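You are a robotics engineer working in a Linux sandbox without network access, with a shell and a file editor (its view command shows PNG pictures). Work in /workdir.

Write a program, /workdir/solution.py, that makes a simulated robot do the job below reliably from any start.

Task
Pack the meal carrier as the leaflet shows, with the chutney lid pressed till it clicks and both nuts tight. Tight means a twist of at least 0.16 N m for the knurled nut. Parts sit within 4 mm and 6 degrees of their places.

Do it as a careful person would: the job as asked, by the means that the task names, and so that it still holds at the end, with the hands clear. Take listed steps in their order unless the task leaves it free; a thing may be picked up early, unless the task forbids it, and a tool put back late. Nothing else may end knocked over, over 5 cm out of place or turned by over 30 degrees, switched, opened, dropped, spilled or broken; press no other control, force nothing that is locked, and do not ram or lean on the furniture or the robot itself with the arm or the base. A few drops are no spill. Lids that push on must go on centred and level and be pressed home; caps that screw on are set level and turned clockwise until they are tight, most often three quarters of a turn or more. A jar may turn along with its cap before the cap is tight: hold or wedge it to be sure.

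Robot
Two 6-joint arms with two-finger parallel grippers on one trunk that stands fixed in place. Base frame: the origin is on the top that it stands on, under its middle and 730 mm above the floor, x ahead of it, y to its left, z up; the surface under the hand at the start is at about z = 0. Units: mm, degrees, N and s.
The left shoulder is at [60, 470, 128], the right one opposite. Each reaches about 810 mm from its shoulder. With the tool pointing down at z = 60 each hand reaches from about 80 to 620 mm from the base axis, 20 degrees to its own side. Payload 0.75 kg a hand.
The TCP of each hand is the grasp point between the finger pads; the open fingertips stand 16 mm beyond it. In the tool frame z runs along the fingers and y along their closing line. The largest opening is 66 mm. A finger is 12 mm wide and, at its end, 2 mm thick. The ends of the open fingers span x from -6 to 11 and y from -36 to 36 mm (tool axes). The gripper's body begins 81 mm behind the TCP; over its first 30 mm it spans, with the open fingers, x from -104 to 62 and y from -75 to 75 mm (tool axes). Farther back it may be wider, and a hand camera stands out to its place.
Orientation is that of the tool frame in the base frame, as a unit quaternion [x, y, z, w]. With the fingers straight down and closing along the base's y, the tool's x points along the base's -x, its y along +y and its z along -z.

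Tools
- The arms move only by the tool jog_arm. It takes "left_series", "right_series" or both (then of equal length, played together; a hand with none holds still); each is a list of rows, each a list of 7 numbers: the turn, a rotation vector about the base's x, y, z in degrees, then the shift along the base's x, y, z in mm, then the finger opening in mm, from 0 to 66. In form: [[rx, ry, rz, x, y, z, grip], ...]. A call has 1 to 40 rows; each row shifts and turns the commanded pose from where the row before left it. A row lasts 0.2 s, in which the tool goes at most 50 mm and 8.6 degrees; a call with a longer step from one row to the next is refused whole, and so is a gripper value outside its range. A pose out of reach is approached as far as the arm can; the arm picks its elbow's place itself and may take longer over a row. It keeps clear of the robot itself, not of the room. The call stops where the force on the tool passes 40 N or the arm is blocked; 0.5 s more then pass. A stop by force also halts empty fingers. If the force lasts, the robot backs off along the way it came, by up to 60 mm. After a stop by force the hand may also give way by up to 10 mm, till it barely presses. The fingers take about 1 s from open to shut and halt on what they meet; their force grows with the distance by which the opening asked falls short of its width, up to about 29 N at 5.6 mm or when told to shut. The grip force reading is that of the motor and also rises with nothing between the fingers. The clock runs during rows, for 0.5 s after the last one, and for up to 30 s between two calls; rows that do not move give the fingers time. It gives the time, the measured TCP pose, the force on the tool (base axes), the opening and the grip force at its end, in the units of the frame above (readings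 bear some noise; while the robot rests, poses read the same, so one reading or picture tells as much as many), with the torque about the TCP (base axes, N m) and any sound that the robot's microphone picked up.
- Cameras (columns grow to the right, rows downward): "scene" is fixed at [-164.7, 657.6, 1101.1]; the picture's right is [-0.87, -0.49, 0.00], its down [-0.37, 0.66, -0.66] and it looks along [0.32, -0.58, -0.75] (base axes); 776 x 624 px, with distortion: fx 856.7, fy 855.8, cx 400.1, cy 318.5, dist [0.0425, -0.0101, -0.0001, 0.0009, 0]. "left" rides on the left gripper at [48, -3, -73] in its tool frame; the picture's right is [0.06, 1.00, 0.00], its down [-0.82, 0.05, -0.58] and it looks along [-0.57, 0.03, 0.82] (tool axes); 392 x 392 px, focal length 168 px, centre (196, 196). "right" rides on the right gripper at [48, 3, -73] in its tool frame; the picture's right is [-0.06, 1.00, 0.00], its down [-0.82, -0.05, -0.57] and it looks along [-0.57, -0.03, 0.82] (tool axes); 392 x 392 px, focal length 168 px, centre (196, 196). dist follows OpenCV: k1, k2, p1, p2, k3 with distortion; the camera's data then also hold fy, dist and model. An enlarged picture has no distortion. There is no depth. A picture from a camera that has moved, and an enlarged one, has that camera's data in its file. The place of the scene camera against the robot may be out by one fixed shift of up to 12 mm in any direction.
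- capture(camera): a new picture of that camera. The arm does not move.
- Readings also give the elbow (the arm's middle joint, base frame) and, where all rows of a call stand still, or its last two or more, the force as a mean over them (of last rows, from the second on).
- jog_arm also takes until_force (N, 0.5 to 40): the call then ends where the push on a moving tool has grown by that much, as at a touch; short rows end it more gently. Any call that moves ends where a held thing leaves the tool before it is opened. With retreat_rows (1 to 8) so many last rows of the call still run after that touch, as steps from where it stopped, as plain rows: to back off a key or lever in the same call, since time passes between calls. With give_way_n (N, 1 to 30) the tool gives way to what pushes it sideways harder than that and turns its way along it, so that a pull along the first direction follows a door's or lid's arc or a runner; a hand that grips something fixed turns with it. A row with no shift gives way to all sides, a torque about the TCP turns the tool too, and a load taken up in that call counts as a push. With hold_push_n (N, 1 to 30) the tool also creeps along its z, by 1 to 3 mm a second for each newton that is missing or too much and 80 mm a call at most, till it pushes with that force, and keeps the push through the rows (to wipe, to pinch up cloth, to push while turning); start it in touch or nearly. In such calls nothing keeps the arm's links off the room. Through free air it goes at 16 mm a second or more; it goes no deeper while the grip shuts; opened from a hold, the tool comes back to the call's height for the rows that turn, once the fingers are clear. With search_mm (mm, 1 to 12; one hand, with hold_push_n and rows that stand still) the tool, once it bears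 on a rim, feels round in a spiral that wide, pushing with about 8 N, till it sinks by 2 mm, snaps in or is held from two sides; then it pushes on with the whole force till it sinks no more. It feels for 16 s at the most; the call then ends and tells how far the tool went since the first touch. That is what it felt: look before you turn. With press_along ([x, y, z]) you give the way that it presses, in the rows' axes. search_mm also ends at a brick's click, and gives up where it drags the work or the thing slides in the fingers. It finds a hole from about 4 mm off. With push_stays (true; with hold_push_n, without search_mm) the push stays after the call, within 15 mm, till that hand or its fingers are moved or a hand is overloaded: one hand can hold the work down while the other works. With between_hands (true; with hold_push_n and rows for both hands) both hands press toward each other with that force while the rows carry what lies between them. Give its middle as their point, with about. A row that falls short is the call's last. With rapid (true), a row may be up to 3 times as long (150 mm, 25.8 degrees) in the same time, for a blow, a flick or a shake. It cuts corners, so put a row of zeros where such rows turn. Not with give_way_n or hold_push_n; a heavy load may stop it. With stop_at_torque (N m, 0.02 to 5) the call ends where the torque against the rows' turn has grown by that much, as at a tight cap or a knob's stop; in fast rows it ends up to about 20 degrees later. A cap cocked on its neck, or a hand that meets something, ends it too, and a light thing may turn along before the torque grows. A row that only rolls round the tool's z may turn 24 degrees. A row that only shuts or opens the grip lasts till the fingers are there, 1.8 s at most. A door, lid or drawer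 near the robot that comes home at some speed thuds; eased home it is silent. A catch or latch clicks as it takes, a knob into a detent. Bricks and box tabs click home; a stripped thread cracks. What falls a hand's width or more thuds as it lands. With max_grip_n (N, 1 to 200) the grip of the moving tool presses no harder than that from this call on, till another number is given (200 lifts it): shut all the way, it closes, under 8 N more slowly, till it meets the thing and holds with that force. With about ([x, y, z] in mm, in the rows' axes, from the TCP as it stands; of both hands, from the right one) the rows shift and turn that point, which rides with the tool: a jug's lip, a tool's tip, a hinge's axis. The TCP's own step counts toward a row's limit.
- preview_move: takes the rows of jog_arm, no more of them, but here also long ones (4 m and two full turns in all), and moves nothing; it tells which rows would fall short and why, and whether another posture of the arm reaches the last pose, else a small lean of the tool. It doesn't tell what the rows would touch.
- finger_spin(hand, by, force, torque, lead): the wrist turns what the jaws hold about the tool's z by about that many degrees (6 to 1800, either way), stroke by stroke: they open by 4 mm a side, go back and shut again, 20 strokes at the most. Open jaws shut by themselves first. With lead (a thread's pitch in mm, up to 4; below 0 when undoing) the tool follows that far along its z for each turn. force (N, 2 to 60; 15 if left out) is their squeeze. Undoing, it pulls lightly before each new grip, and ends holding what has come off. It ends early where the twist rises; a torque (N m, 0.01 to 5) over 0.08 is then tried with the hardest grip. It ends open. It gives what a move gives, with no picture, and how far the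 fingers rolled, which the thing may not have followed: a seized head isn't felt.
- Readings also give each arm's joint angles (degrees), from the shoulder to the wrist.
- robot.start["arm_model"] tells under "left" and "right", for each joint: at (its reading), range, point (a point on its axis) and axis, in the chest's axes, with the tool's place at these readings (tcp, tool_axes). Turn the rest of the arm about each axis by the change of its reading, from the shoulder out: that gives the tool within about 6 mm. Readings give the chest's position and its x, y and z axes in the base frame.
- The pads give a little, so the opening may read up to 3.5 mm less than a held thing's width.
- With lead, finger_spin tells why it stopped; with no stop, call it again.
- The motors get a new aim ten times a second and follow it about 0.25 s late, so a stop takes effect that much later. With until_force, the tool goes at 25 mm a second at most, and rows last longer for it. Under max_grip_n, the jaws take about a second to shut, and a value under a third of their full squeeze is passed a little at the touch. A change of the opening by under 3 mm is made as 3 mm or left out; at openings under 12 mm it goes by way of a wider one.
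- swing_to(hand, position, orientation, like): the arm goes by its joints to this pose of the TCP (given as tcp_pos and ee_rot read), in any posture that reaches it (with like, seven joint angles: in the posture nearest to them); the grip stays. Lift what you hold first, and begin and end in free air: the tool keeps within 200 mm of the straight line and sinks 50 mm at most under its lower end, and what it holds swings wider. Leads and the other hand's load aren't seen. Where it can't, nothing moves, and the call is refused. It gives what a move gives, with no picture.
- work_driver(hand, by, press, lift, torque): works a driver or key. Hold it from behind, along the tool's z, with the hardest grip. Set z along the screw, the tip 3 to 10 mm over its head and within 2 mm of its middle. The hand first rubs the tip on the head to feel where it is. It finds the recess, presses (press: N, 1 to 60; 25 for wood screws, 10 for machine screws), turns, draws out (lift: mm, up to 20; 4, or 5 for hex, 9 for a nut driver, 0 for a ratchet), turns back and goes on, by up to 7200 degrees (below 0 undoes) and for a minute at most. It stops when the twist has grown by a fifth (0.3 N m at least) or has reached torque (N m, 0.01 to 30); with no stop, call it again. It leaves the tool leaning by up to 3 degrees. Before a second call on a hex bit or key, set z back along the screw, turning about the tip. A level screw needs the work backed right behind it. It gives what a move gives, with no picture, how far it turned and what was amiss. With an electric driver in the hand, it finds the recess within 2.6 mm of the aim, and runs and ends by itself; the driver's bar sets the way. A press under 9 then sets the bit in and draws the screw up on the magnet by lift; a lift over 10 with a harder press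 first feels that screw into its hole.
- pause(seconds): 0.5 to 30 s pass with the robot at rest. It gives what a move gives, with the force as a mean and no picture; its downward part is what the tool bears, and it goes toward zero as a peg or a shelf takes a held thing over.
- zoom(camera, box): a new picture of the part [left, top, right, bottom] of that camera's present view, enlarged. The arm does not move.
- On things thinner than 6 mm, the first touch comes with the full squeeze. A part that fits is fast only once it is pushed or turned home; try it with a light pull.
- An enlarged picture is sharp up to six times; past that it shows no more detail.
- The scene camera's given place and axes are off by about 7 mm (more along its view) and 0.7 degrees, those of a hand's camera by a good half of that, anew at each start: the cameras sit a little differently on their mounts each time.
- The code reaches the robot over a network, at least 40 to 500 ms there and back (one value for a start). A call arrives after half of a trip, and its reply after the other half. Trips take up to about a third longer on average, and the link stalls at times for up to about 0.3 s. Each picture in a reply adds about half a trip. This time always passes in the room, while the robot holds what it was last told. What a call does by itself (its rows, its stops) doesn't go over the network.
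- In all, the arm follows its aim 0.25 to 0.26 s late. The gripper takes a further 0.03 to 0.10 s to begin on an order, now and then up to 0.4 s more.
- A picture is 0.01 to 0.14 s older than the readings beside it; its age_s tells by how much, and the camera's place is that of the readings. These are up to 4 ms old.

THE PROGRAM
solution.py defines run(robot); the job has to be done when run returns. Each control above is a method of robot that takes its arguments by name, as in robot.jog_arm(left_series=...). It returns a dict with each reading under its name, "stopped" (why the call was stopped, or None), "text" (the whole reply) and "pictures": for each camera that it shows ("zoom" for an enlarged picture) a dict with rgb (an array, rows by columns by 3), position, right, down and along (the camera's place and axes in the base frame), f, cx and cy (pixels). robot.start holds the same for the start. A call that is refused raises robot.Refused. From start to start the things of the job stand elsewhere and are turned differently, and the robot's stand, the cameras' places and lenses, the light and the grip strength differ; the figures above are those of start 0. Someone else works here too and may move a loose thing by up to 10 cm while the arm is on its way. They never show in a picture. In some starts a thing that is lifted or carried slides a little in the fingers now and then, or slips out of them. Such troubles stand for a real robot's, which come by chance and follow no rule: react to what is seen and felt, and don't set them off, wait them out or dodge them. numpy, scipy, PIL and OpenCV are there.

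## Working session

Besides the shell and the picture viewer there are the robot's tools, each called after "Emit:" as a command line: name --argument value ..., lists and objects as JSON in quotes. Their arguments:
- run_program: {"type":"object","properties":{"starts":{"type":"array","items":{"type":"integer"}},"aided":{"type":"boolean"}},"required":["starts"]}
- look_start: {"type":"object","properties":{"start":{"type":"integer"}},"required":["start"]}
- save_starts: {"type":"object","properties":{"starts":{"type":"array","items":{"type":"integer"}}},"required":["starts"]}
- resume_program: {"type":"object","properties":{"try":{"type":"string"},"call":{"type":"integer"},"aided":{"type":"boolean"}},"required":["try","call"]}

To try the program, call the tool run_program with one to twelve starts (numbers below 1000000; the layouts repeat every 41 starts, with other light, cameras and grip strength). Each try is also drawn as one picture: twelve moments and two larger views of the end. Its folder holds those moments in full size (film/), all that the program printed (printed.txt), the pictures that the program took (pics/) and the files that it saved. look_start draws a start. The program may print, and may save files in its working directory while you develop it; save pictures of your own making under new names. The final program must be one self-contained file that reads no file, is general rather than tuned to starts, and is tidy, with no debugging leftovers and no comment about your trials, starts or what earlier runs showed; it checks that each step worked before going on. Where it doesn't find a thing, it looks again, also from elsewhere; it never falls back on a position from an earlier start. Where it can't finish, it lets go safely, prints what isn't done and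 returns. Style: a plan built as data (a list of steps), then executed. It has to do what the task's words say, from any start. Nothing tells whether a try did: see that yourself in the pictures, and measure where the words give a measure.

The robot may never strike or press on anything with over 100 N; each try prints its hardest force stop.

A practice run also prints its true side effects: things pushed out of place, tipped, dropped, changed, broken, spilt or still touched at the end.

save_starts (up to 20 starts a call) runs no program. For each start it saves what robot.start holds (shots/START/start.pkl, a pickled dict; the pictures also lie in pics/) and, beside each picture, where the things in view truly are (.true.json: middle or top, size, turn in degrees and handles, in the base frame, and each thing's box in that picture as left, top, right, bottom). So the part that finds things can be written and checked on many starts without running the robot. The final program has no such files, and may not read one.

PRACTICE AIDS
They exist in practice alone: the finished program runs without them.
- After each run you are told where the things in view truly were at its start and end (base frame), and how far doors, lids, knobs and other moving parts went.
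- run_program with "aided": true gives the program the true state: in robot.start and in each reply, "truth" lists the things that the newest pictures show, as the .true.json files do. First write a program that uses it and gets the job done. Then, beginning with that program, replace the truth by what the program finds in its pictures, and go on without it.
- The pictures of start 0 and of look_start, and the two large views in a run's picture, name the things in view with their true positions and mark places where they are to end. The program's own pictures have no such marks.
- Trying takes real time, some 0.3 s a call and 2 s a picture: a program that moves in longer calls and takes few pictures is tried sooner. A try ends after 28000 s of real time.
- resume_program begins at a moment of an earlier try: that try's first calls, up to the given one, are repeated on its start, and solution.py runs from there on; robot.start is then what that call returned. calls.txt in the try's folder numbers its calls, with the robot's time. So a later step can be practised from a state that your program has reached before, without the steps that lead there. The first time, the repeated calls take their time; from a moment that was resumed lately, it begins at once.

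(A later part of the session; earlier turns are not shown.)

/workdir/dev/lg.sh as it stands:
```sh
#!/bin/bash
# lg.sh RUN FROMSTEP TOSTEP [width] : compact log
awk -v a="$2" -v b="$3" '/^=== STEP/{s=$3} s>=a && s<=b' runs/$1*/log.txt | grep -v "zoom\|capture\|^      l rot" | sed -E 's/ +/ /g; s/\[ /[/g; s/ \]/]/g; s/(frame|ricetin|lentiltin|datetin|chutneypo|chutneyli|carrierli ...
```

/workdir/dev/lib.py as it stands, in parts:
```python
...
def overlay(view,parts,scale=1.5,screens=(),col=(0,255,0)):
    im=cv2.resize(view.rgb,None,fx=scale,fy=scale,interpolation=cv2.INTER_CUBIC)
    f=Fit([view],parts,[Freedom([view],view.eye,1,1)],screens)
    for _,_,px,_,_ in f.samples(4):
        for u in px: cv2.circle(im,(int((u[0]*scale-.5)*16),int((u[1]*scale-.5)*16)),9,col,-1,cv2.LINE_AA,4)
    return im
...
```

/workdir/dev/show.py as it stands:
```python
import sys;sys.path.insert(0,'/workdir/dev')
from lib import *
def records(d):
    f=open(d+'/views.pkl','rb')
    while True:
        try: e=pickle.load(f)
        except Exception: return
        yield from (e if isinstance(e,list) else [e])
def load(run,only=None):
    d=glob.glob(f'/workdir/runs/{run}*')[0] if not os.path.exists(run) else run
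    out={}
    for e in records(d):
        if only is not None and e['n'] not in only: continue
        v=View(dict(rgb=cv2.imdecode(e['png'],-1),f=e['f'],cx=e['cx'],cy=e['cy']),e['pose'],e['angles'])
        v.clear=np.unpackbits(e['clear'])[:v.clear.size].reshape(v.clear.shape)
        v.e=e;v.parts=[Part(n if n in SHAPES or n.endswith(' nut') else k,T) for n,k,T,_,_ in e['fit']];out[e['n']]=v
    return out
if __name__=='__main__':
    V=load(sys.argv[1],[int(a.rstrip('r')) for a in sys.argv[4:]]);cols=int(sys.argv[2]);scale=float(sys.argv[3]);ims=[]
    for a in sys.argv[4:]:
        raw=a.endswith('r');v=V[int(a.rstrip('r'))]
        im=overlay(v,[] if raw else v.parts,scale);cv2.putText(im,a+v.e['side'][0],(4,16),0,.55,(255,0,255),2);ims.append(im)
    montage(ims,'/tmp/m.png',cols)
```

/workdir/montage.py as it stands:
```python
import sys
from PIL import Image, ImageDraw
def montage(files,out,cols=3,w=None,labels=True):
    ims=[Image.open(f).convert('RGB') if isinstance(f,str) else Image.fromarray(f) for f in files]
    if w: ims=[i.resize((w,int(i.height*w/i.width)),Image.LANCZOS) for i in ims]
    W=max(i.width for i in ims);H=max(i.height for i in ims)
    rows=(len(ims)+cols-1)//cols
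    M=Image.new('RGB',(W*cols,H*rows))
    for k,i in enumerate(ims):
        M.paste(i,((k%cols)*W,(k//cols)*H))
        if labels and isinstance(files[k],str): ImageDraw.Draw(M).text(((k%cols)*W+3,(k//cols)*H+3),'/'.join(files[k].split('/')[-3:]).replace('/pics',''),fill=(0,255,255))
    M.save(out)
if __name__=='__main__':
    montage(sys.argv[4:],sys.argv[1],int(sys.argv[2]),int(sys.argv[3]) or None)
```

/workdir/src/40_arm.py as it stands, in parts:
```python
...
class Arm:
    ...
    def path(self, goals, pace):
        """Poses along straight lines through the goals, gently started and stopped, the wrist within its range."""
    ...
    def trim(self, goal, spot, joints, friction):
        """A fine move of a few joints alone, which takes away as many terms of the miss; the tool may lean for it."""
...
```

```bash
cd /workdir && python - <<'E'
import pickle,numpy as np
np.set_printoptions(precision=2,suppress=True,linewidth=200,floatmode='fixed',sign=' ')
D=pickle.load(open('runs/016_start6/trim.pkl','rb'))
for i,x in enumerate(D[:62]):
    if i<18: continue
    st=np.degrees(x[3]-x[1]);mv=np.degrees(x[5]-x[1])
    if x[-1]: print('T slack',np.degrees(x[2])[:5],'step',st[[1,3,4,5]],'moved',mv,'fr',np.degrees(x[4])[3:])
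    else: print('G err',st-mv)
E
```

```text
T slack [ 0.03  0.08 -0.12 -0.11  0.06] step [ 0.00 -0.15 -0.02 -0.12] moved [ 0.14  0.03 -0.02 -0.62  0.01  0.08] fr [ 0.28  0.12  0.13]
T slack [-0.07 -0.03  0.02  0.13 -0.03] step [ 0.00  0.15 -0.00 -0.10] moved [-0.03 -0.08  0.13  0.30 -0.18 -0.23] fr [ 0.04  0.14  0.27]
T slack [ 0.03  0.08 -0.13 -0.07  0.09] step [ 1.05  0.09  0.53  0.13] moved [ 0.03  1.36 -0.05  0.26  0.62  0.39] fr [ 0.13  0.20  0.20]
G err [-0.11  0.12  0.31  0.07 -0.29  0.17]
G err [ 0.18 -0.23 -0.21 -0.10  0.03 -0.01]
T slack [ 0.09 -0.23 -0.10 -0.05  0.02] step [-0.36  0.31 -0.20 -0.16] moved [ 0.00 -0.35  0.02  0.35 -0.27 -0.20] fr [ 0.13  0.20  0.20]
T slack [-0.00 -0.01 -0.02 -0.02  0.04] step [ 0.00  0.08  0.20  0.05] moved [ 0.02 -0.02 -0.01  0.14  0.32  0.38] fr [ 0.13  0.20  0.20]
T slack [-0.02  0.02  0.01 -0.03 -0.06] step [ 0.00 -0.11 -0.12 -0.31] moved [-0.02 -0.08  0.11  0.04 -0.13 -0.02] fr [ 0.09  0.11  0.06]
T slack [ 0.02  0.08 -0.11 -0.08  0.01] step [ 0.00 -0.11 -0.12 -0.31] moved [-0.01  0.07 -0.18  0.00  0.12 -0.47] fr [ 0.19  0.10  0.26]
T slack [ 0.01 -0.07  0.09 -0.11 -0.12] step [ 1.19 -0.08  0.46  0.16] moved [ 0.01  1.46 -0.01 -0.21  0.43 -0.01] fr [ 0.13  0.20  0.20]
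G err [-0.19 -0.14  0.56  0.29 -0.12 -0.14]
G err [-0.21  0.47 -0.77  0.20  0.46  0.02]
G err [-0.12 -0.06 -0.27 -0.03 -0.04 -0.11]
T slack [-0.06 -0.03 -0.13 -0.01 -0.02] step [ 0.00 -0.29 -0.30  0.02] moved [ 0.05 -0.04  0.03 -0.39 -0.31  0.06] fr [ 0.13  0.20  0.20]
T slack [-0.05  0.04 -0.03  0.05  0.01] step [ 0.00  0.21 -0.08  0.00] moved [-0.02  0.03 -0.06  0.11  0.06 -0.03] fr [ 0.13  0.20  0.20]
T slack [ 0.02 -0.03  0.06  0.05 -0.07] step [ 0.00  0.15 -0.07  0.00] moved [-0.01 -0.06 -0.02  0.39 -0.06 -0.02] fr [ 0.20  0.30  0.22]
T slack [ 0.01  0.06  0.02 -0.12 -0.01] step [ 0.00 -0.22 -0.00  0.02] moved [-0.09  0.03 -0.08  0.00  0.05  0.03] fr [ 0.04  0.31  0.24]
T slack [ 0.04 -0.03  0.08 -0.13 -0.06] step [ 1.06 -0.03  0.37 -0.10] moved [-0.01  0.89  0.26 -0.25  0.33 -0.34] fr [ 0.13  0.20  0.20]
G err [-0.06  0.34  0.15  0.15 -0.10 -0.05]
G err [-0.10 -0.16 -0.27  0.16  0.23 -0.10]
T slack [-0.10 -0.08 -0.13  0.13  0.11] step [-0.34 -0.06 -0.11  0.01] moved [ 0.09 -0.36 -0.23 -0.21 -0.04  0.09] fr [ 0.13  0.20  0.20]
T slack [-0.04  0.01  0.12  0.08 -0.07] step [ 0.00 -0.04  0.17  0.01] moved [-0.01 -0.04  0.13  0.06  0.15 -0.12] fr [ 0.04  0.25  0.14]
T slack [ 0.01  0.04 -0.13 -0.05  0.01] step [ 0.00 -0.09 -0.13  0.12] moved [ 0.01  0.04 -0.06 -0.15 -0.37  0.36] fr [ 0.11  0.26  0.23]
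T slack [-0.01 -0.04  0.06  0.03  0.12] step [ 0.00  0.04  0.31 -0.23] moved [-0.02 -0.02  0.04  0.12  0.47 -0.14] fr [ 0.07  0.10  0.06]
T slack [ 0.02  0.02 -0.04 -0.04 -0.08] step [ 0.00 -0.04 -0.21 -0.11] moved [-0.02 -0.02 -0.12  0.03  0.03 -0.13] fr [ 0.04  0.06  0.13]
T slack [ 0.02  0.02  0.12 -0.07 -0.20] step [ 0.00  0.11 -0.15  0.00] moved [ 0.00 -0.07  0.06  0.05 -0.22  0.00] fr [ 0.13  0.20  0.20]
T slack [-0.00  0.07 -0.06  0.03  0.03] step [ 1.41  0.05  0.42  0.00] moved [-0.06  1.53 -0.09  0.15  0.48 -0.07] fr [ 0.13  0.20  0.20]
G err [ 0.08 -0.12  0.47 -0.08 -0.01  0.23]
G err [-0.02 -0.16  0.32  0.05 -0.38  0.12]
T slack [-0.01 -0.16  0.16  0.03 -0.19] step [ 1.22 -0.03  0.27  0.15] moved [-0.02  1.48  0.39 -0.18  0.44  0.22] fr [ 0.13  0.20  0.20]
G err [ 0.41  0.62  0.49 -0.65 -0.32  0.48]
G err [ 0.24  0.13 -0.08 -0.51 -0.42  0.48]
G err [-0.07 -0.12  0.23  0.13 -0.61 -0.15]
T slack [-0.04 -0.06  0.12  0.07 -0.20] step [ 0.00  0.00 -0.23 -0.01] moved [-0.32 -0.12  0.05  0.25 -0.19 -0.46] fr [ 0.13  0.20  0.20]
T slack [ 0.16  0.12 -0.05 -0.12 -0.02] step [ 0.00  0.31 -0.10 -0.17] moved [ 0.08 -0.06 -0.02  0.33 -0.43  0.14] fr [ 0.04  0.23  0.06]
T slack [-0.04  0.06  0.02 -0.01  0.17] step [ 0.00 -0.16  0.39 -0.15] moved [ 0.06 -0.20  0.09 -0.38  0.14  0.15] fr [ 0.04  0.06  0.27]
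T slack [-0.06  0.20 -0.09  0.11  0.13] step [ 0.00  0.13  0.14 -0.18] moved [ 0.05 -0.16 -0.03  0.10  0.27 -0.23] fr [ 0.04  0.24  0.48]
T slack [-0.05  0.16  0.03  0.01 -0.06] step [ 0.55  0.59 -0.28 -0.20] moved [ 0.07  0.39  0.03  0.52 -0.05 -0.09] fr [ 0.13  0.20  0.20]
T slack [-0.03  0.08 -0.03  0.03 -0.20] step [ 0.00 -0.05 -0.24  0.02] moved [-0.07 -0.13  0.10  0.07 -0.22 -0.11] fr [ 0.18  0.36  0.27]
T slack [ 0.04  0.13 -0.10 -0.06 -0.01] step [ 0.00  0.01 -0.16 -0.01] moved [-0.01  0.08 -0.09  0.26 -0.25 -0.61] fr [ 0.26  0.37  0.36]
T slack [ 0.01 -0.08  0.09 -0.13  0.04] step [ 0.00 -0.23  0.23  0.58] moved [ 0.09 -0.10  0.00 -0.28  0.20  0.70] fr [ 0.08  0.31  0.06]
T slack [-0.04  0.10 -0.00  0.02  0.01] step [ 2.03 -0.10 -0.50  0.04] moved [-0.04  1.76  0.01 -0.29 -0.20  0.68] fr [ 0.13  0.20  0.20]
G err [ 0.07  0.68 -0.19 -0.00  0.24  0.04]
G err [-0.07 -0.24 -0.26  0.02 -0.06 -0.12]
```

```bash
cd /workdir && f(){ dev/lg.sh $1 $2 $2 400 | grep "^watch\|truth\|TROUB" | sed -E 's/[lr]:(fr|ri|le|da|lid|ha|firstnut|secondnut)[=.0-9]*\/[0-9]* ?//g; s/watch [a-z ]*//' | awk '/truth/{print p, $0; p=""; next} {if(p)print p; p=$0} END{print p}' | cut -c1-150; }; f 015_start6 13 | head -14; echo; f 015_start0 13 | head -7; echo; f 015_start3 6 | head -9; echo; f 015_start0 3 | head -6; dev/lg.sh 015_start6 13 13 | sed -n '32,44p' | cut -c1-80
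```

```text
[3.3 -70.3 73.] tilt [-1.3 -0.5] yaw 0.4 | r:spoon.81/57 l:spoon.79/105  truth [2. -71. 72.] tilt 1 yaw -1.0
[6.5 -71.4 51.3] tilt [-2.4 0.3] yaw 1.4 | r:spoon.68/33 l:spoon.84/93  truth [1. -70.9 50.] tilt 1 yaw -1.0
[-3.3 -71.6 50.3] tilt [2.5 0.2] yaw -0.9 | r:spoon.86/29 l:spoon.84/96  truth [-1. -70.7 49.] tilt 2 yaw -3.0
[1.1 -70. 51.] tilt [0.1 -0.2] yaw -0.3 | r:spoon.86/30 l:spoon.72/97  truth [1.1 -69.9 50.] tilt 0 yaw -2.0
[1.9 -68.3 53.3] tilt [0.5 -0.5] yaw 0.5 | r:spoon.80/31 l:spoon.80/99  truth [2.2 -69. 52.] tilt 1 yaw -2.0
[2.9 -70.7 49.2] tilt [-1.1 0.2] yaw 0.6 | r:spoon.86/30 l:spoon.82/97  truth [2. -71. 48.] tilt 1 yaw -2.0
[0.6 -68.8 52.3] tilt [0.4 -0.7] yaw -0.8 | r:spoon.95/33 l:spoon.74/99  truth [1.2 -68.9 52.] tilt 1 yaw -3.0
TROUBLE Trouble('the spoon could not be lined up')
[1. -71.7 59.] tilt [-0.1 0.1] yaw -0.9 | r:spoon.94/39 l:spoon.76/102  truth [0.9 -71.9 59.] tilt 0 yaw -2.0
[0.9 -70.1 52.9] tilt [0.2 -0.3] yaw 1.3 | r:spoon.93/33 l:spoon.80/99  truth [1.1 -69.9 52.] tilt 0 yaw -1.0
[2.1 -69.7 52.4] tilt [-0.2 -0.4] yaw 0.3 | r:spoon.92/32 l:spoon.75/100  truth [2.1 -70. 52.] tilt 1 yaw -2.0
[2. -70. 52.6] tilt [-0.1 -0.3] yaw -2.0 | r:spoon.89/32 l:spoon.78/97  truth [2.1 -70. 52.] tilt 1 yaw -3.0
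[2. -69.1 52.4] tilt [-0.1 -0.6] yaw 1.5 | r:spoon.94/31 l:spoon.76/98  truth [2.1 -70. 52.] tilt 1 yaw -1.0
[0.5 -69.5 53.2] tilt [0.4 -0.6] yaw -0.2 | r:spoon.95/33 l:spoon.78/99  truth [1.1 -69.9 53.] tilt 1 yaw -3.0

[5.1 -75.4 59.6] tilt [-2. 1.2] yaw 2.0 | r:spoon.67/42 l:spoon.76/100  truth [2.3 -73.8 61.] tilt 1 yaw 1.0
[5.9 -71.1 53.1] tilt [-2.3 -0.1] yaw 0.5 | r:spoon.52/32 l:spoon.77/87  truth [1. -70.9 53.] tilt 1 yaw -2.0
[-4.5 -71.4 52.9] tilt [2.4 0.1] yaw -1.2 | r:spoon.73/32 l:spoon.74/94  truth [-2. -71.3 51.] tilt 3 yaw -2.0
[5.1 -70.7 48.4] tilt [-2.5 -0.1] yaw 0.2 | r:spoon.39/31 l:spoon.82/84  truth [-1. -71.2 48.] tilt 1 yaw -1.0
[-3.7 -71.9 50.5] tilt [2.3 0.3] yaw 0.6 | r:spoon.66/30 l:spoon.71/94  truth [-2. -71.3 49.] tilt 3 yaw -1.0
[7.8 -70.1 51.7] tilt [-3. -0.5] yaw -1.0 | r:spoon.57/31 l:spoon.75/74  truth [0.9 -69.9 52.] tilt 1 yaw -2.0
[-6.3 -72. 52.4] tilt [3.5 0.5] yaw 0.4 | r:spoon.58/31 l:spoon.69/91  truth [-3. -71.4 51.] tilt 4 yaw -1.0

[-3.2 2.2 173.] tilt [0.5 2.4] yaw 89.9 | r:pot.54/132 l:pot.85/201  truth [-3. 3.4 171.] tilt 2 yaw 119.0
[-0.7 -2.1 107.5] tilt [0. -0.6] yaw 90.1 | r:pot.93/132 l:pot.80/123  truth [-1. -1.6 108.] tilt 0 yaw 119.0
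[-0.9 -1.6 108.4] tilt [0.2 -0.] yaw 90.2 | r:pot.95/133 l:pot.88/124  truth [0. -1.6 109.] tilt 1 yaw 120.0
[-0.3 -1.3 109.7] tilt [-0. -0.2] yaw 90.0 | r:pot.97/134 l:pot.86/124  truth [0. -0.6 110.] tilt 0 yaw 119.0
[-0.3 -1.4 110.5] tilt [0.1 -0.2] yaw 89.7 | r:pot.96/135 l:pot.87/124  truth [0. -0.6 111.] tilt 0 yaw 119.0
[-1.1 -1.9 110.2] tilt [0.1 -0.1] yaw 90.1 | r:pot.94/132 l:pot.86/124  truth [-1. -1.6 110.] tilt 0 yaw 119.0
[0.3 -1.6 109.7] tilt [-0.1 -0.1] yaw 90.2 | r:pot.98/134 l:pot.87/124  truth [1. -1.6 110.] tilt 1 yaw 119.0
TROUBLE Trouble('the chutney pot could not be lined up')
[-0.9 -1.2 173.5] tilt [-0. 1.2] yaw 89.5 | r:pot.81/129 l:pot.84/199  truth [0. -0.6 173.] tilt 1 yaw 119.0

[-4.6 1.2 163.2] tilt [-0.6 4.] yaw -173.8 |   truth [-4. 4.4 160.] tilt 4 yaw -174.0
[-0.6 -0.1 144.5] tilt [0. 0.3] yaw 179.8 |   truth [0. 1.4 144.] tilt 0 yaw -180.0
[-0.2 -2.9 122.] tilt [-0.2 0.1] yaw -179.4 |   truth [0. -0.6 122.] tilt 0 yaw -180.0
[-0.4 0.1 17.6] tilt [0.1 -0.5] yaw -179.8 |   truth [0. 0.4 18.] tilt 0 yaw -180.0
TROUBLE Trouble('the rice tin caught on something')
[-1.2 5.8 175.6] tilt [-1. 0.6] yaw 179.4 |   truth [-1.4 7.4 173.] tilt 1 yaw -180.0
watch spoon [-3.3 -71.6 50.3] tilt [2.5 0.2] yaw -0.9 | r:fr.95/374 r:ri.91/243 
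 truth [-1. -70.7 49.] tilt 2 yaw -3.0
 #730 t=1267 l 4 [208.5, 30.4, 173.5] F [1.9, -3.4, 1.6] w 4.8 32.7 
 #731 t=1268 l 4 [201.3, 29.7, 168.4] F [0.3, 0, -0.3] w 4.8 33.1 
 #732 t=1270 l 3 [203.6, 28, 172.3] F [1, -3.1, 1.1] w 4.8 32.9 
watch spoon [1.1 -70. 51.] tilt [0.1 -0.2] yaw -0.3 | r:fr.96/375 r:ri.88/233 r:
 truth [1.1 -69.9 50.] tilt 0 yaw -2.0
 #735 t=1273 l 3 [205.7, 29.8, 172.1] F [1.1, -0.6, -0.7] w 4.8 32.8 
 #736 t=1274 l 3 [202.8, 27.1, 173.4] F [-0.1, 0.5, -1.1] w 4.8 33.4 
watch spoon [1.9 -68.3 53.3] tilt [0.5 -0.5] yaw 0.5 | r:fr.96/375 r:ri.88/233 r
 truth [2.2 -69. 52.] tilt 1 yaw -2.0
 #739 t=1278 l 3 [206.6, 32.8, 170.4] F [-0.2, 2.6, -2.1] w 4.8 33.2 
 #740 t=1279 l 3 [204.2, 26.9, 170.9] F [0.5, -5.6, 1.7] w 4.8 32.9 
```

```bash
cd /workdir && awk '/^=== STEP/{s=$3} s==13' runs/015_start0/log.txt | grep "zoom\|capture" | head -12 | awk '{printf "%s %s; ", $1, $3}'; python - <<'E'
import sys;sys.path.insert(0,'dev')
from show import *
ns=[e['n'] for e in records('runs/015_start0') if any(p[1]=='spoon' for p in e['fit']) and any(p[1]=='frame' for p in e['fit']) and e['n']>660]
print(ns[:14])
E
```

```text
#650 left; #654 left; #658 left; #662 right; #663 left; #667 right; #668 left; #671 right; #672 left; #679 right; #680 left; #682 right; [662, 663, 667, 668, 671, 672, 679, 680, 682, 683, 688, 689, 696, 697]
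```

```bash
cd /workdir && python dev/show.py 015_start0 3 1.15 667 668 668r 671 672 658
```

```text
Traceback (most recent call last):
  File "/workdir/dev/show.py", line 22, in <module>
    im=overlay(v,[] if raw else v.parts,scale);cv2.putText(im,a+v.e['side'][0],(4,16),0,.55,(255,0,255),2);ims.append(im)
  File "/workdir/dev/lib.py", line 19, in overlay
    for _,_,px,_,_ in f.samples(4):
                      ~~~~~~~~~^^^
  File "/workdir/src/30_vision.py", line 137, in samples
    for view, part, points, tangents in self.visible(spacing):
                                        ~~~~~~~~~~~~^^^^^^^^^
  File "/workdir/src/30_vision.py", line 121, in visible
    points, tangents = (np.vstack(each) for each in zip(*found))
    ^^^^^^^^^^^^^^^^
ValueError: not enough values to unpack (expected 2, got 0)
```

View /tmp/m.png

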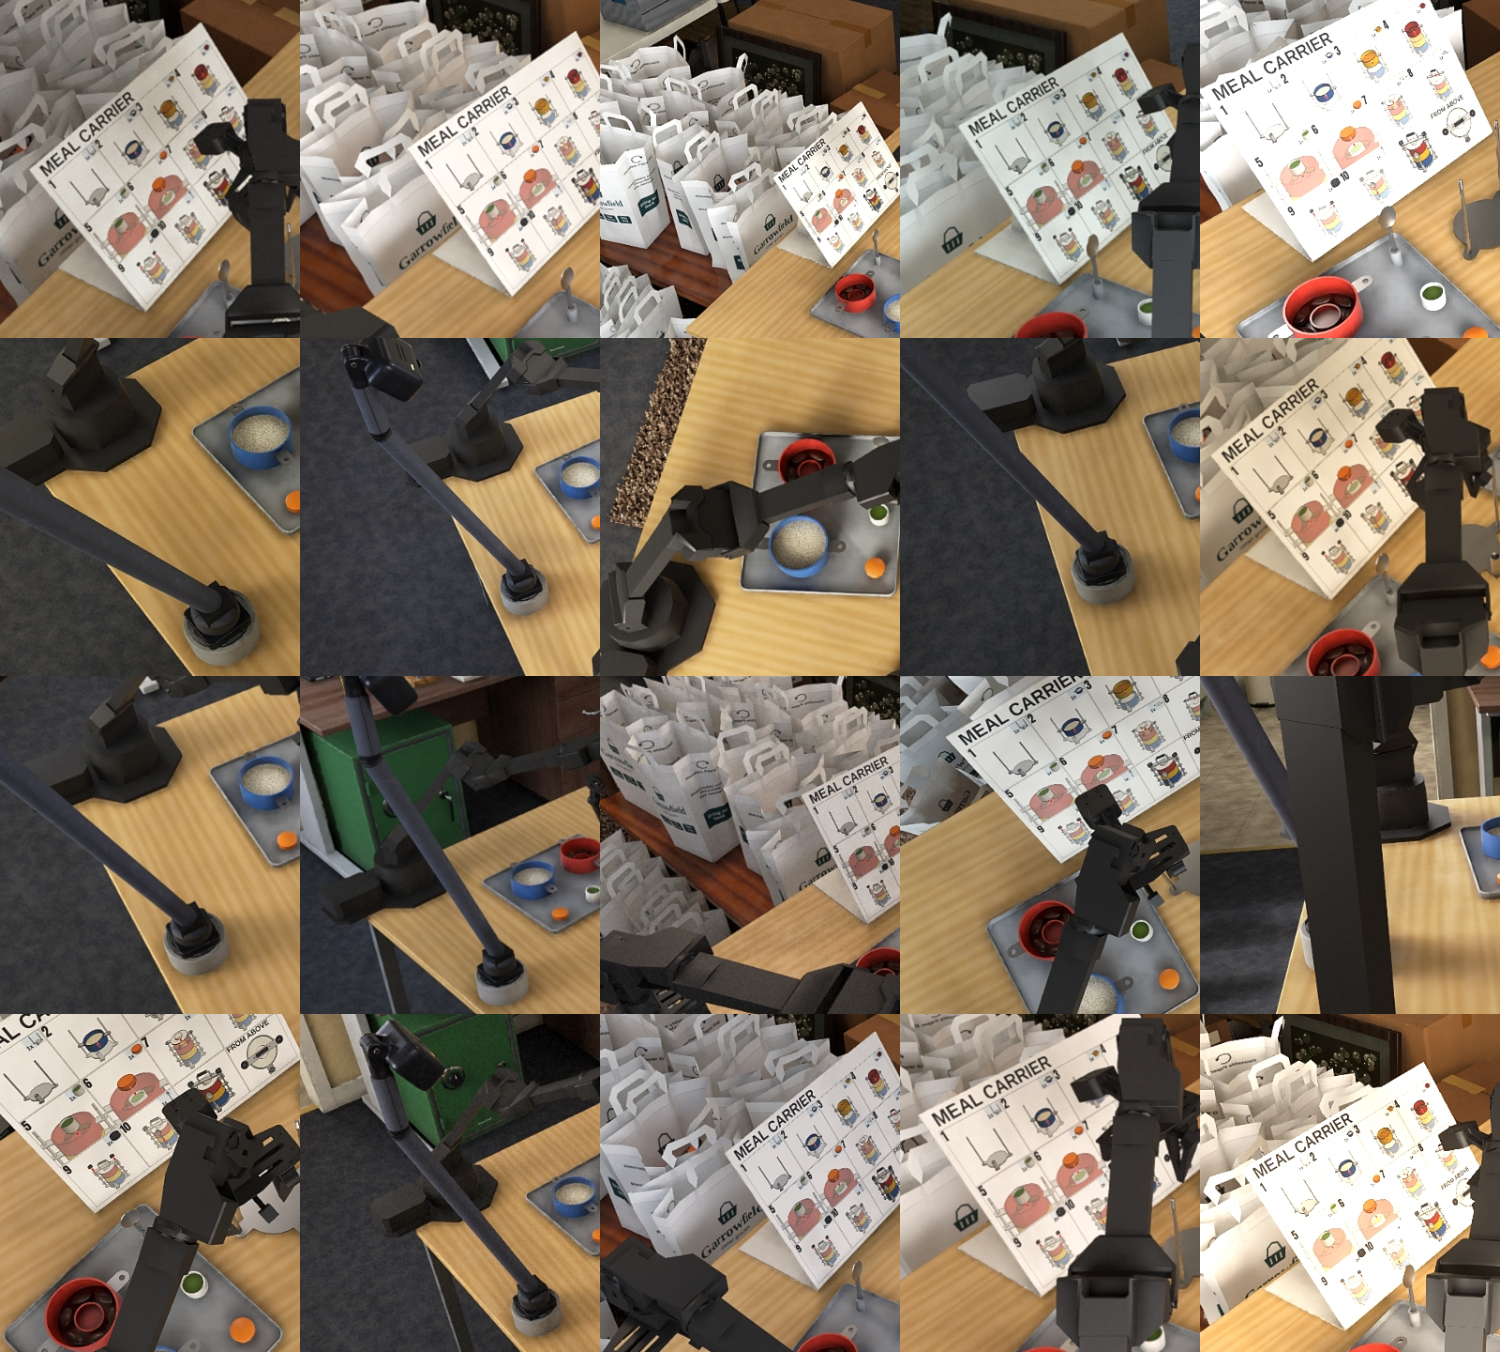

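```bash
cd /workdir && sed -i 's/    f=Fit(\[view\],parts,\[Freedom/    if not parts: return im\n    f=Fit([view],parts,[Freedom/' dev/lib.py && rm /tmp/m.png && python dev/show.py 015_start0 3 1.15 667 668 668r 671 672 658
```

```text
(no output)
```

View /tmp/m.png

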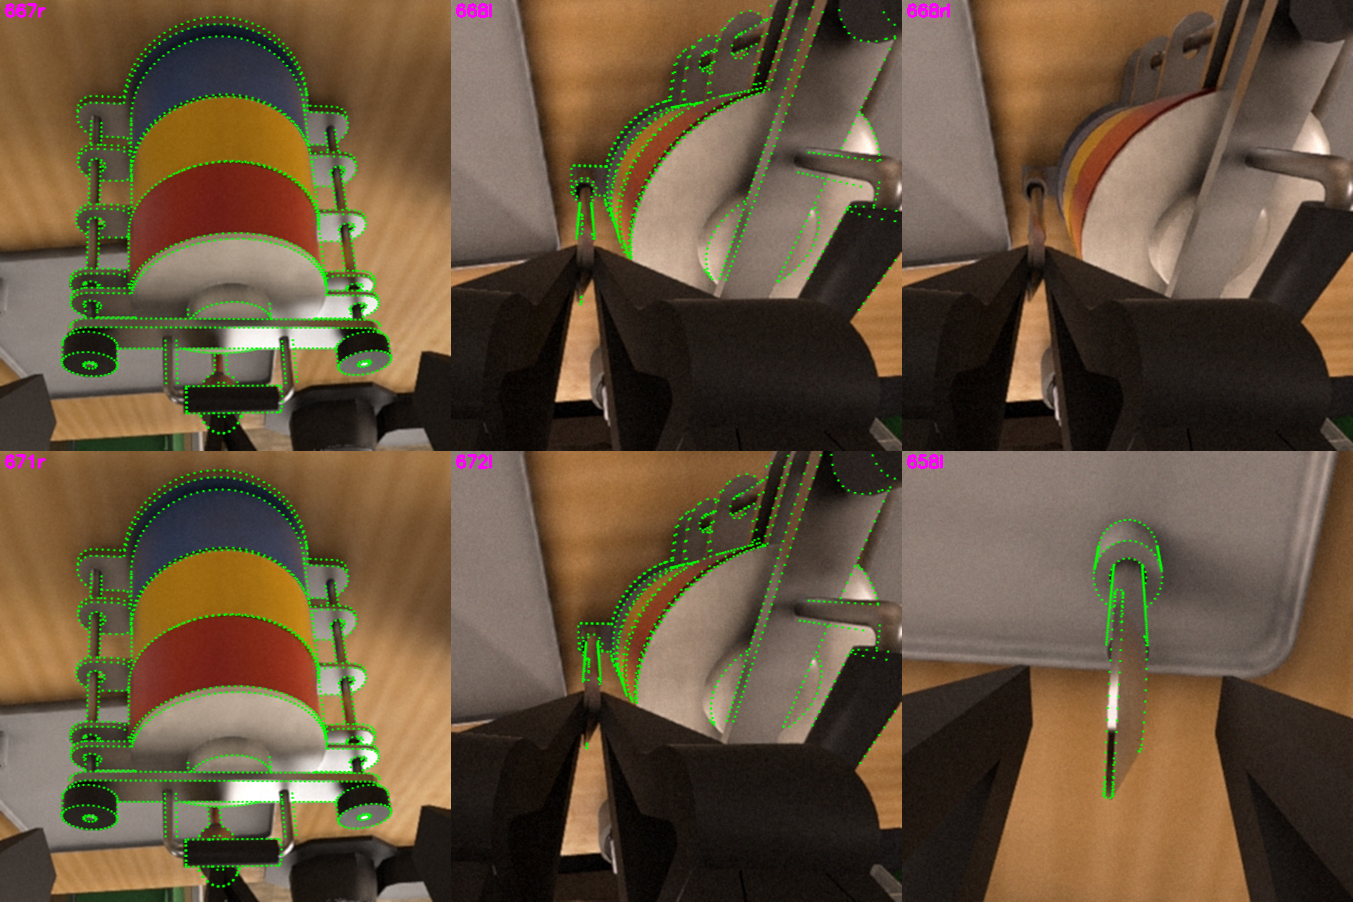

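```bash
cd /workdir && awk '/^=== STEP/{s=$3} s==3' runs/015_start0/log.txt | grep -v "zoom\|capture\|locate" | awk '/TROUBLE/{exit} {print}' | tail -16 | sed -E 's/ +/ /g; s/\[ /[/g' | cut -c1-210; grep -h "watch" runs/015_start*/log.txt | python -c "
import sys,re,collections,numpy as np
Q=collections.defaultdict(list)
for l in sys.stdin:
    n=re.match(r'watch ([a-z ]+) \[',l)[1].replace(' ','')[:9]
    it=re.findall(r'([lr]):(\w+)=([.\d]+)/(\d+)',l)
    p=[(float(q),int(c)) for s,k,q,c in it if k==n];Q[n].append(sum(q*c for q,c in p)/(3+sum(c for q,c in p)))
    p=[(float(q),int(c)) for s,k,q,c in it if s==it[0][0]];Q['across'].append(sum(q*c for q,c in p)/(3+sum(c for q,c in p)))
for k,v in Q.items(): print(k,len(v),np.percentile(v,[0,5,50]).round(2))
"; grep -h "^locate" runs/015_start*/log.txt | python -c "
import sys,re,collections,numpy as np
Q=collections.defaultdict(list)
for l in sys.stdin:
    it=re.findall(r'([lr]):(\w+)=([.\d]+)/(\d+)',l)
    if it: Q[it[0][1]].append(float(it[0][2]))
    if 'False' in l: print(l[:100])
for k,v in Q.items(): print(k,len(v),np.percentile(v,[0,5,50]).round(2))"
```

```text
watch rice tin [-0.6 -0.1 144.5] tilt [0. 0.3] yaw 179.8 | r:frame=0.91/591 r:ricetin=0.69/562 l:frame=0.59/208 l:ricetin=0.59/242
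 truth [0. 1.4 144. ] tilt 0 yaw -180.0
 l rot [-0.2 -0.1 -0.2] mm [-0.4 -0.1 -0.5] r rot [-0. -0. -0.] mm [-0.1 -0.2 -0.2] slip rot [0.1 -0.2 -0.5] mm [0.1 0.1 0.1]
 #67 t=134 jog l 4 [228.0, 11.6, 190.5] F [0.7, -1.8, -2.7] w 2.8 28.9 
 #68 t=136 jog l 7 [229.0, 13.0, 173.3] F [0.5, -1.1, -2.3] w 2.9 29.5 
watch rice tin [-0.2 -2.9 122. ] tilt [-0.2 0.1] yaw -179.4 | r:frame=0.92/576 r:ricetin=0.83/561 l:frame=0.62/212 l:ricetin=0.62/235
 truth [0. -0.6 122. ] tilt 0 yaw -180.0
 l rot [0.2 0.1 -0.2] mm [-0.1 -0.8 0.9] r rot [0.1 0. -0. ] mm [0.1 -0.1 0. ] slip rot [-0.1 0.2 0.3] mm [-0.2 -0.1 0. ]
 #71 t=139 jog l 6 [228.2, 11.5, 149.5] F [-0.8, 0.6, -4.5] w 2.8 29.1 
 #72 t=141 jog l 6 [228.6, 11.4, 131.5] F [1.9, -3.3, -2.1] w 2.8 29.1 
 #73 t=143 jog l 7 [228.0, 12.6, 106.9] F [0.1, 1.7, -5.2] w 2.8 29.0 
 #74 t=145 jog l 7 [228.2, 12.6, 84.9] F [0.4, -1.9, -3.1] w 2.8 28.6 
 #75 t=147 jog l 7 [229.0, 10.9, 68.0] F [-1.0, 2.8, -3.1] w 2.8 28.6 
watch rice tin [-0.4 0.1 17.6] tilt [0.1 -0.5] yaw -179.8 | r:frame=0.85/512 r:ricetin=0.80/492 l:frame=0.58/165 l:ricetin=0.67/161
 truth [0. 0.4 18. ] tilt 0 yaw -180.0
 l rot [0.1 0.1 -0.1] mm [-0.4 0. 0.3] r rot [-0. 0. 0.1] mm [-0. 0.3 -0.3] slip rot [-0.1 0.2 0.2] mm [0.1 0.4 0.7]
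ricetin 38 [0.65 0.66 0.78]
across 444 [0.7  0.73 0.8 ]
lentiltin 36 [0.75 0.76 0.81]
datetin 63 [0.68 0.7  0.76]
chutneypo 38 [0.72 0.81 0.91]
chutneyli 38 [0.64 0.68 0.78]
carrierli 33 [0.74 0.75 0.82]
handle 21 [0.73 0.83 0.89]
firstnut 52 [0.79 0.8  0.88]
secondnut 63 [0.78 0.8  0.87]
spoon 62 [0.63 0.65 0.76]
locate first nut False r:firstnut=0.14/318 rot [0. 0. 0.] mm [0. 0. 0.] at [ 242.9 -222.1    3.4] ti
locate chutney lid False l:chutneyli=0.26/269 rot [0. 0. 0.] mm [0. 0. 0.] at [222.1  97.2   4.5] ti
frame 15 [0.77 0.8  0.87]
ricetin 15 [0.62 0.63 0.75]
lentiltin 15 [0.74 0.78 0.85]
datetin 20 [0.58 0.71 0.8 ]
chutneypo 12 [0.67 0.68 0.74]
chutneyli 14 [0.26 0.64 0.94]
carrierli 12 [0.86 0.86 0.92]
handle 12 [0.83 0.83 0.87]
firstnut 14 [0.14 0.51 0.78]
secondnut 12 [0.69 0.69 0.75]
spoon 12 [0.57 0.59 0.65]
```

```bash
cd /workdir && ls && wc -l src/*.py dev/*.py && cat src/00_head.py src/10_geometry.py src/20_parts.py
```

```text
build.sh
dev
montage.py
pics
runs
shots
solution.py
src
start0
    11 src/00_head.py
   139 src/10_geometry.py
    63 src/20_parts.py
   309 src/30_vision.py
   226 src/40_arm.py
    74 src/50_plan.py
   371 src/60_job.py
    11 dev/aid.py
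    22 dev/armerr.py
    28 dev/armfit.py
    32 dev/base0.py
    13 dev/bench.py
    91 dev/cell1.py
    48 dev/exp.py
    23 dev/exp2.py
    62 dev/fingers.py
    38 dev/fitgeo.py
    45 dev/fitgeo2.py
    23 dev/fric.py
    18 dev/fric2.py
    11 dev/fric_an.py
   121 dev/geo.py
   126 dev/hooks.py
    25 dev/kin.py
    31 dev/lib.py
   107 dev/mech1.py
     4 dev/resume.py
    23 dev/show.py
    21 dev/trim_an.py
    17 dev/under.py
  2133 total
"""Packs the meal carrier: three tins, chutney pot and lid, carrier lid, handle, two nuts and the spoon."""

import copy
from typing import NamedTuple

import cv2
import numpy as np
from scipy.ndimage import gaussian_filter1d
from scipy.optimize import least_squares
from scipy.spatial.transform import Rotation

# ---------------------------------------------------------------- geometry

X, Y, Z = np.eye(3)
inv = np.linalg.inv
norm = np.linalg.norm


def pose(rotation=np.eye(3), place=(0, 0, 0)):
    T = np.eye(4)
    T[:3, :3], T[:3, 3] = rotation, place
    return T


def shift(x=0.0, y=0.0, z=0.0):
    return pose(place=(x, y, z))


def turn(axis, degrees):
    axis = np.asarray(axis, float)
    return pose(Rotation.from_rotvec(axis / norm(axis) * np.radians(degrees)).as_matrix())


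def upright(place, yaw):
    return shift(*place) @ turn(Z, yaw)


def apply(T, points):
    return np.asarray(points, float) @ T[:3, :3].T + T[:3, 3]


def twist(vector, origin):
    """The motion that turns by vector[:3] (radians) about origin and shifts by vector[3:]."""
    R = Rotation.from_rotvec(vector[:3]).as_matrix()
    return pose(R, origin - R @ origin + vector[3:])


def difference(goal, now):
    """The turn (radians) and the shift of the origin that lead from one pose to another."""
    return np.r_[Rotation.from_matrix(goal[:3, :3] @ now[:3, :3].T).as_rotvec(), goal[:3, 3] - now[:3, 3]]


def blend(a, b, share):
    return twist(share * difference(b, a), a[:3, 3]) @ a


def yaw_of(T):
    return np.degrees(np.arctan2(T[1, 0], T[0, 0]))


def tilt_of(T):
    return np.degrees(np.arccos(np.clip(T[2, 2], -1, 1)))


def wrap(degrees, period=360):
    return (degrees + period / 2) % period - period / 2


class Prism:
    """An upright solid: a disc or ring at a, or a bar from a to b, between two heights."""

    def __init__(self, a, radius, low, high, b=None, bore=0, holes=(), square=False, rims=(1, 1), drawn=True,
                 place=np.eye(4)):
        self.a = np.array(a, float)
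        span = np.zeros(2) if b is None else np.array(b, float) - self.a
        self.length = norm(span)
        self.along = span / self.length if self.length else np.array([1.0, 0.0])
        self.across = np.array([-self.along[1], self.along[0]])
        self.radius, self.low, self.high, self.bore = radius, low, high, bore
        self.holes, self.square, self.rims, self.drawn = holes, square, rims, drawn
        self.place, self.unplace = place, inv(place)

    def edges(self, eye, step):
        """Points on the edges and outlines seen from eye, each with its tangent and outward normal."""
        eye, found = apply(self.unplace, eye), [np.zeros((0, 9))]

        def arc(centre, radius, z, start, sweep, outward=1):
            n = int(max(5 * sweep / np.pi, sweep * radius / step))
            t = start + (np.arange(n) + 0.5) / n * sweep
            out = np.c_[np.cos(t), np.sin(t), 0 * t]
            found.append(np.c_[np.r_[centre, z] + radius * out, np.cross(Z, out), outward * out])

        def line(p, q, out):
            n = max(2, int(norm(q - p) / step))
            t = (np.arange(n)[:, None] + 0.5) / n
            found.append(np.c_[p + t * (q - p), np.tile(np.r_[(q - p) / norm(q - p), out, 0], (n, 1))])

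        b, side = self.a + self.length * self.along, self.radius * self.across
        heading = np.arctan2(self.along[1], self.along[0])
        for z in [z for z, rim in zip((self.low, self.high), self.rims) if rim and self.drawn]:
            for sign, end in ((1, b), (-1, self.a)):
                if self.length:
                    line(np.r_[self.a + sign * side, z], np.r_[b + sign * side, z], sign * self.across)
                if self.square:
                    line(np.r_[end + side, z], np.r_[end - side, z], sign * self.along)
                else:
                    arc(end, self.radius, z, heading - sign * np.pi / 2, np.pi)
            for centre, radius in [*self.holes, *([(self.a, self.bore)] if self.bore else [])]:
                arc(centre, radius, z, 0, 2 * np.pi, -1)
        sight = eye[:2] - self.a
        if self.drawn and not self.length and norm(sight) > self.radius:
            for sign in (1, -1):
                t = np.arctan2(sight[1], sight[0]) + sign * np.arccos(self.radius / norm(sight))
                out = np.array([np.cos(t), np.sin(t)])
                foot = self.a + self.radius * out
                line(np.r_[foot, self.low], np.r_[foot, self.high], out)
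        found, R = np.vstack(found), self.place[:3, :3]
        return np.c_[apply(self.place, found[:, :3]), found[:, 3:6] @ R.T, found[:, 6:] @ R.T]

    def covers(self, xy, margin=0.0):
        u, w = (xy - self.a) @ self.along, (xy - self.a) @ self.across
        if self.square:
            return (abs(w) < self.radius - margin) & (u > margin) & (u < self.length - margin)
        r = np.hypot(w, u - np.clip(u, 0, self.length))
        inside = (r < self.radius - margin) & ((r > self.bore + margin) | (self.bore == 0))
        for centre, radius in self.holes:
            inside &= norm(xy - centre, axis=-1) > radius + margin
        return inside

    def contains(self, points):
        p = apply(self.unplace, points)
        return self.covers(p[:, :2]) & (p[:, 2] > self.low - 0.01) & (p[:, 2] < self.high + 0.01)

    def hides(self, points, eye, margin=0.15):
        p = apply(self.unplace, points)
        ray = apply(self.unplace, eye) - p
        rise = np.where(abs(ray[:, 2]) < 1e-9, 1e-9, ray[:, 2])
        cuts = np.clip([(self.low + margin - p[:, 2]) / rise, (self.high - margin - p[:, 2]) / rise], 0, 1)
        enter, leave = cuts.min(0), cuts.max(0)
        start, run = p[:, :2] + enter[:, None] * ray[:, :2], (leave - enter)[:, None] * ray[:, :2]
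        if self.length:
            hit = self.covers(start + np.linspace(0, 1, 7)[:, None, None] * run, margin).any(0)
        else:
            k = np.clip(((self.a - start) * run).sum(1) / np.maximum((run * run).sum(1), 1e-9), 0, 1)
            nearest = norm(start + k[:, None] * run - self.a, axis=1)
            farthest = np.maximum(norm(start - self.a, axis=1), norm(start + run - self.a, axis=1))
            hit = (nearest < self.radius - margin) & ((farthest > self.bore + margin) | (self.bore == 0))
        return hit & (leave > enter)


# ---------------------------------------------------------------- the parts
# Each part has its origin under its middle and its x axis along the line of the two rods.

SPAN, ROD_TOP, PLATE, TUBE_TOP = 72.0, 168.0, 5.0, 45.0
TIN_RADIUS, TIN_HEIGHT, EAR = 52.5, 42.0, 30.0
CAP_TOP, TRAY_FLOOR = 14.1, 4.0
MIDDLE = (0, 0)
RODS = ((-SPAN, 0), (SPAN, 0))
TUBE = (0, -72.0)
BOWL = shift(z=105) @ turn(X, -90) @ np.diag([1, 22 / 15, 1, 1])


def ears(low, root):
    return [Prism((np.sign(rod[0]) * root, 0), 11, low, low + 3, b=rod, holes=[(rod, 4.45)]) for rod in RODS]


def tin(filling):
    return [Prism(MIDDLE, TIN_RADIUS, 2.5, TIN_HEIGHT, bore=48.9), *ears(EAR, 60.6),
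            Prism(MIDDLE, 50, 0, filling, drawn=False)]


SHAPES = {
    "frame": [Prism(MIDDLE, 55.8, 0, PLATE), Prism(RODS[0], 11, 0, PLATE, b=RODS[1]),
              Prism(MIDDLE, 11, 0, PLATE, b=(0, -83), square=True), Prism(TUBE, 8.5, PLATE, TUBE_TOP, bore=6.6),
              *[Prism(rod, 3, PLATE, ROD_TOP - 0.5, rims=(0, 1)) for rod in RODS]],
    "rice tin": tin(25),
    "lentil tin": tin(25),
    "date tin": tin(3) + [Prism(MIDDLE, 22.5, 3, 14.5, bore=19.5, rims=(0, 1))],
    "chutney pot": [Prism(MIDDLE, 18.5, 2.3, 26, bore=15.85), Prism(MIDDLE, 17, 0, 19, drawn=False)],
    "chutney lid": [Prism(MIDDLE, 18, 5, CAP_TOP), Prism(MIDDLE, 14, 0, 5, drawn=False)],
    "carrier lid": [Prism(MIDDLE, 51.9, 0, 3), Prism(MIDDLE, 22, 3, 14.9), *ears(0, 45)],
    "handle": [Prism(RODS[0], 11, 0, 5, b=RODS[1], holes=[(rod, 4.5) for rod in RODS]),
               Prism(MIDDLE, 6.9, -24, 24, place=shift(z=40) @ turn(Y, 90)),
               *[Prism((x, 0), 2.9, 5, 32, rims=(0, 0)) for x in (-31.2, 31.2)]],
    "nut": [Prism(MIDDLE, 13.65, 4, 15, bore=3.25), Prism(MIDDLE, 7.2, 0, 4, drawn=False)],
    "spoon": [Prism(MIDDLE, 4, 2, 84, rims=(0, 0)), Prism(MIDDLE, 15, -2.7, -1.4, place=BOWL),
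              Prism(MIDDLE, 8.4, 2.4, 2.6, rims=(0, 1), place=BOWL)],
    "spoon stand": [Prism(MIDDLE, 9, 0, 30, bore=4.8)],
}


class Part:
    def __init__(self, name, place=None):
        self.name, self.kind, self.pose = name, "nut" if name.endswith("nut") else name, place
        self.shapes = SHAPES[self.kind]

    def edges(self, eye, step):
        """The part's edge points and tangents in the base frame, less those inside the part itself."""
        found = np.vstack([shape.edges(apply(inv(self.pose), eye), step) for shape in self.shapes])
        for shape in self.shapes:
            found = found[~shape.contains(found[:, :3] + 0.6 * found[:, 6:])]
        return apply(self.pose, found[:, :3]), found[:, 3:6] @ self.pose[:3, :3].T

    def outline(self):
        """Points all over the part."""
        return self.edges(apply(self.pose, (300, 0, 300)), 6)[0]

    def hides(self, points, eye):
        back = inv(self.pose)
        points, eye = apply(back, points), apply(back, eye)
        return np.any([shape.hides(points, eye) for shape in self.shapes], axis=0)
```

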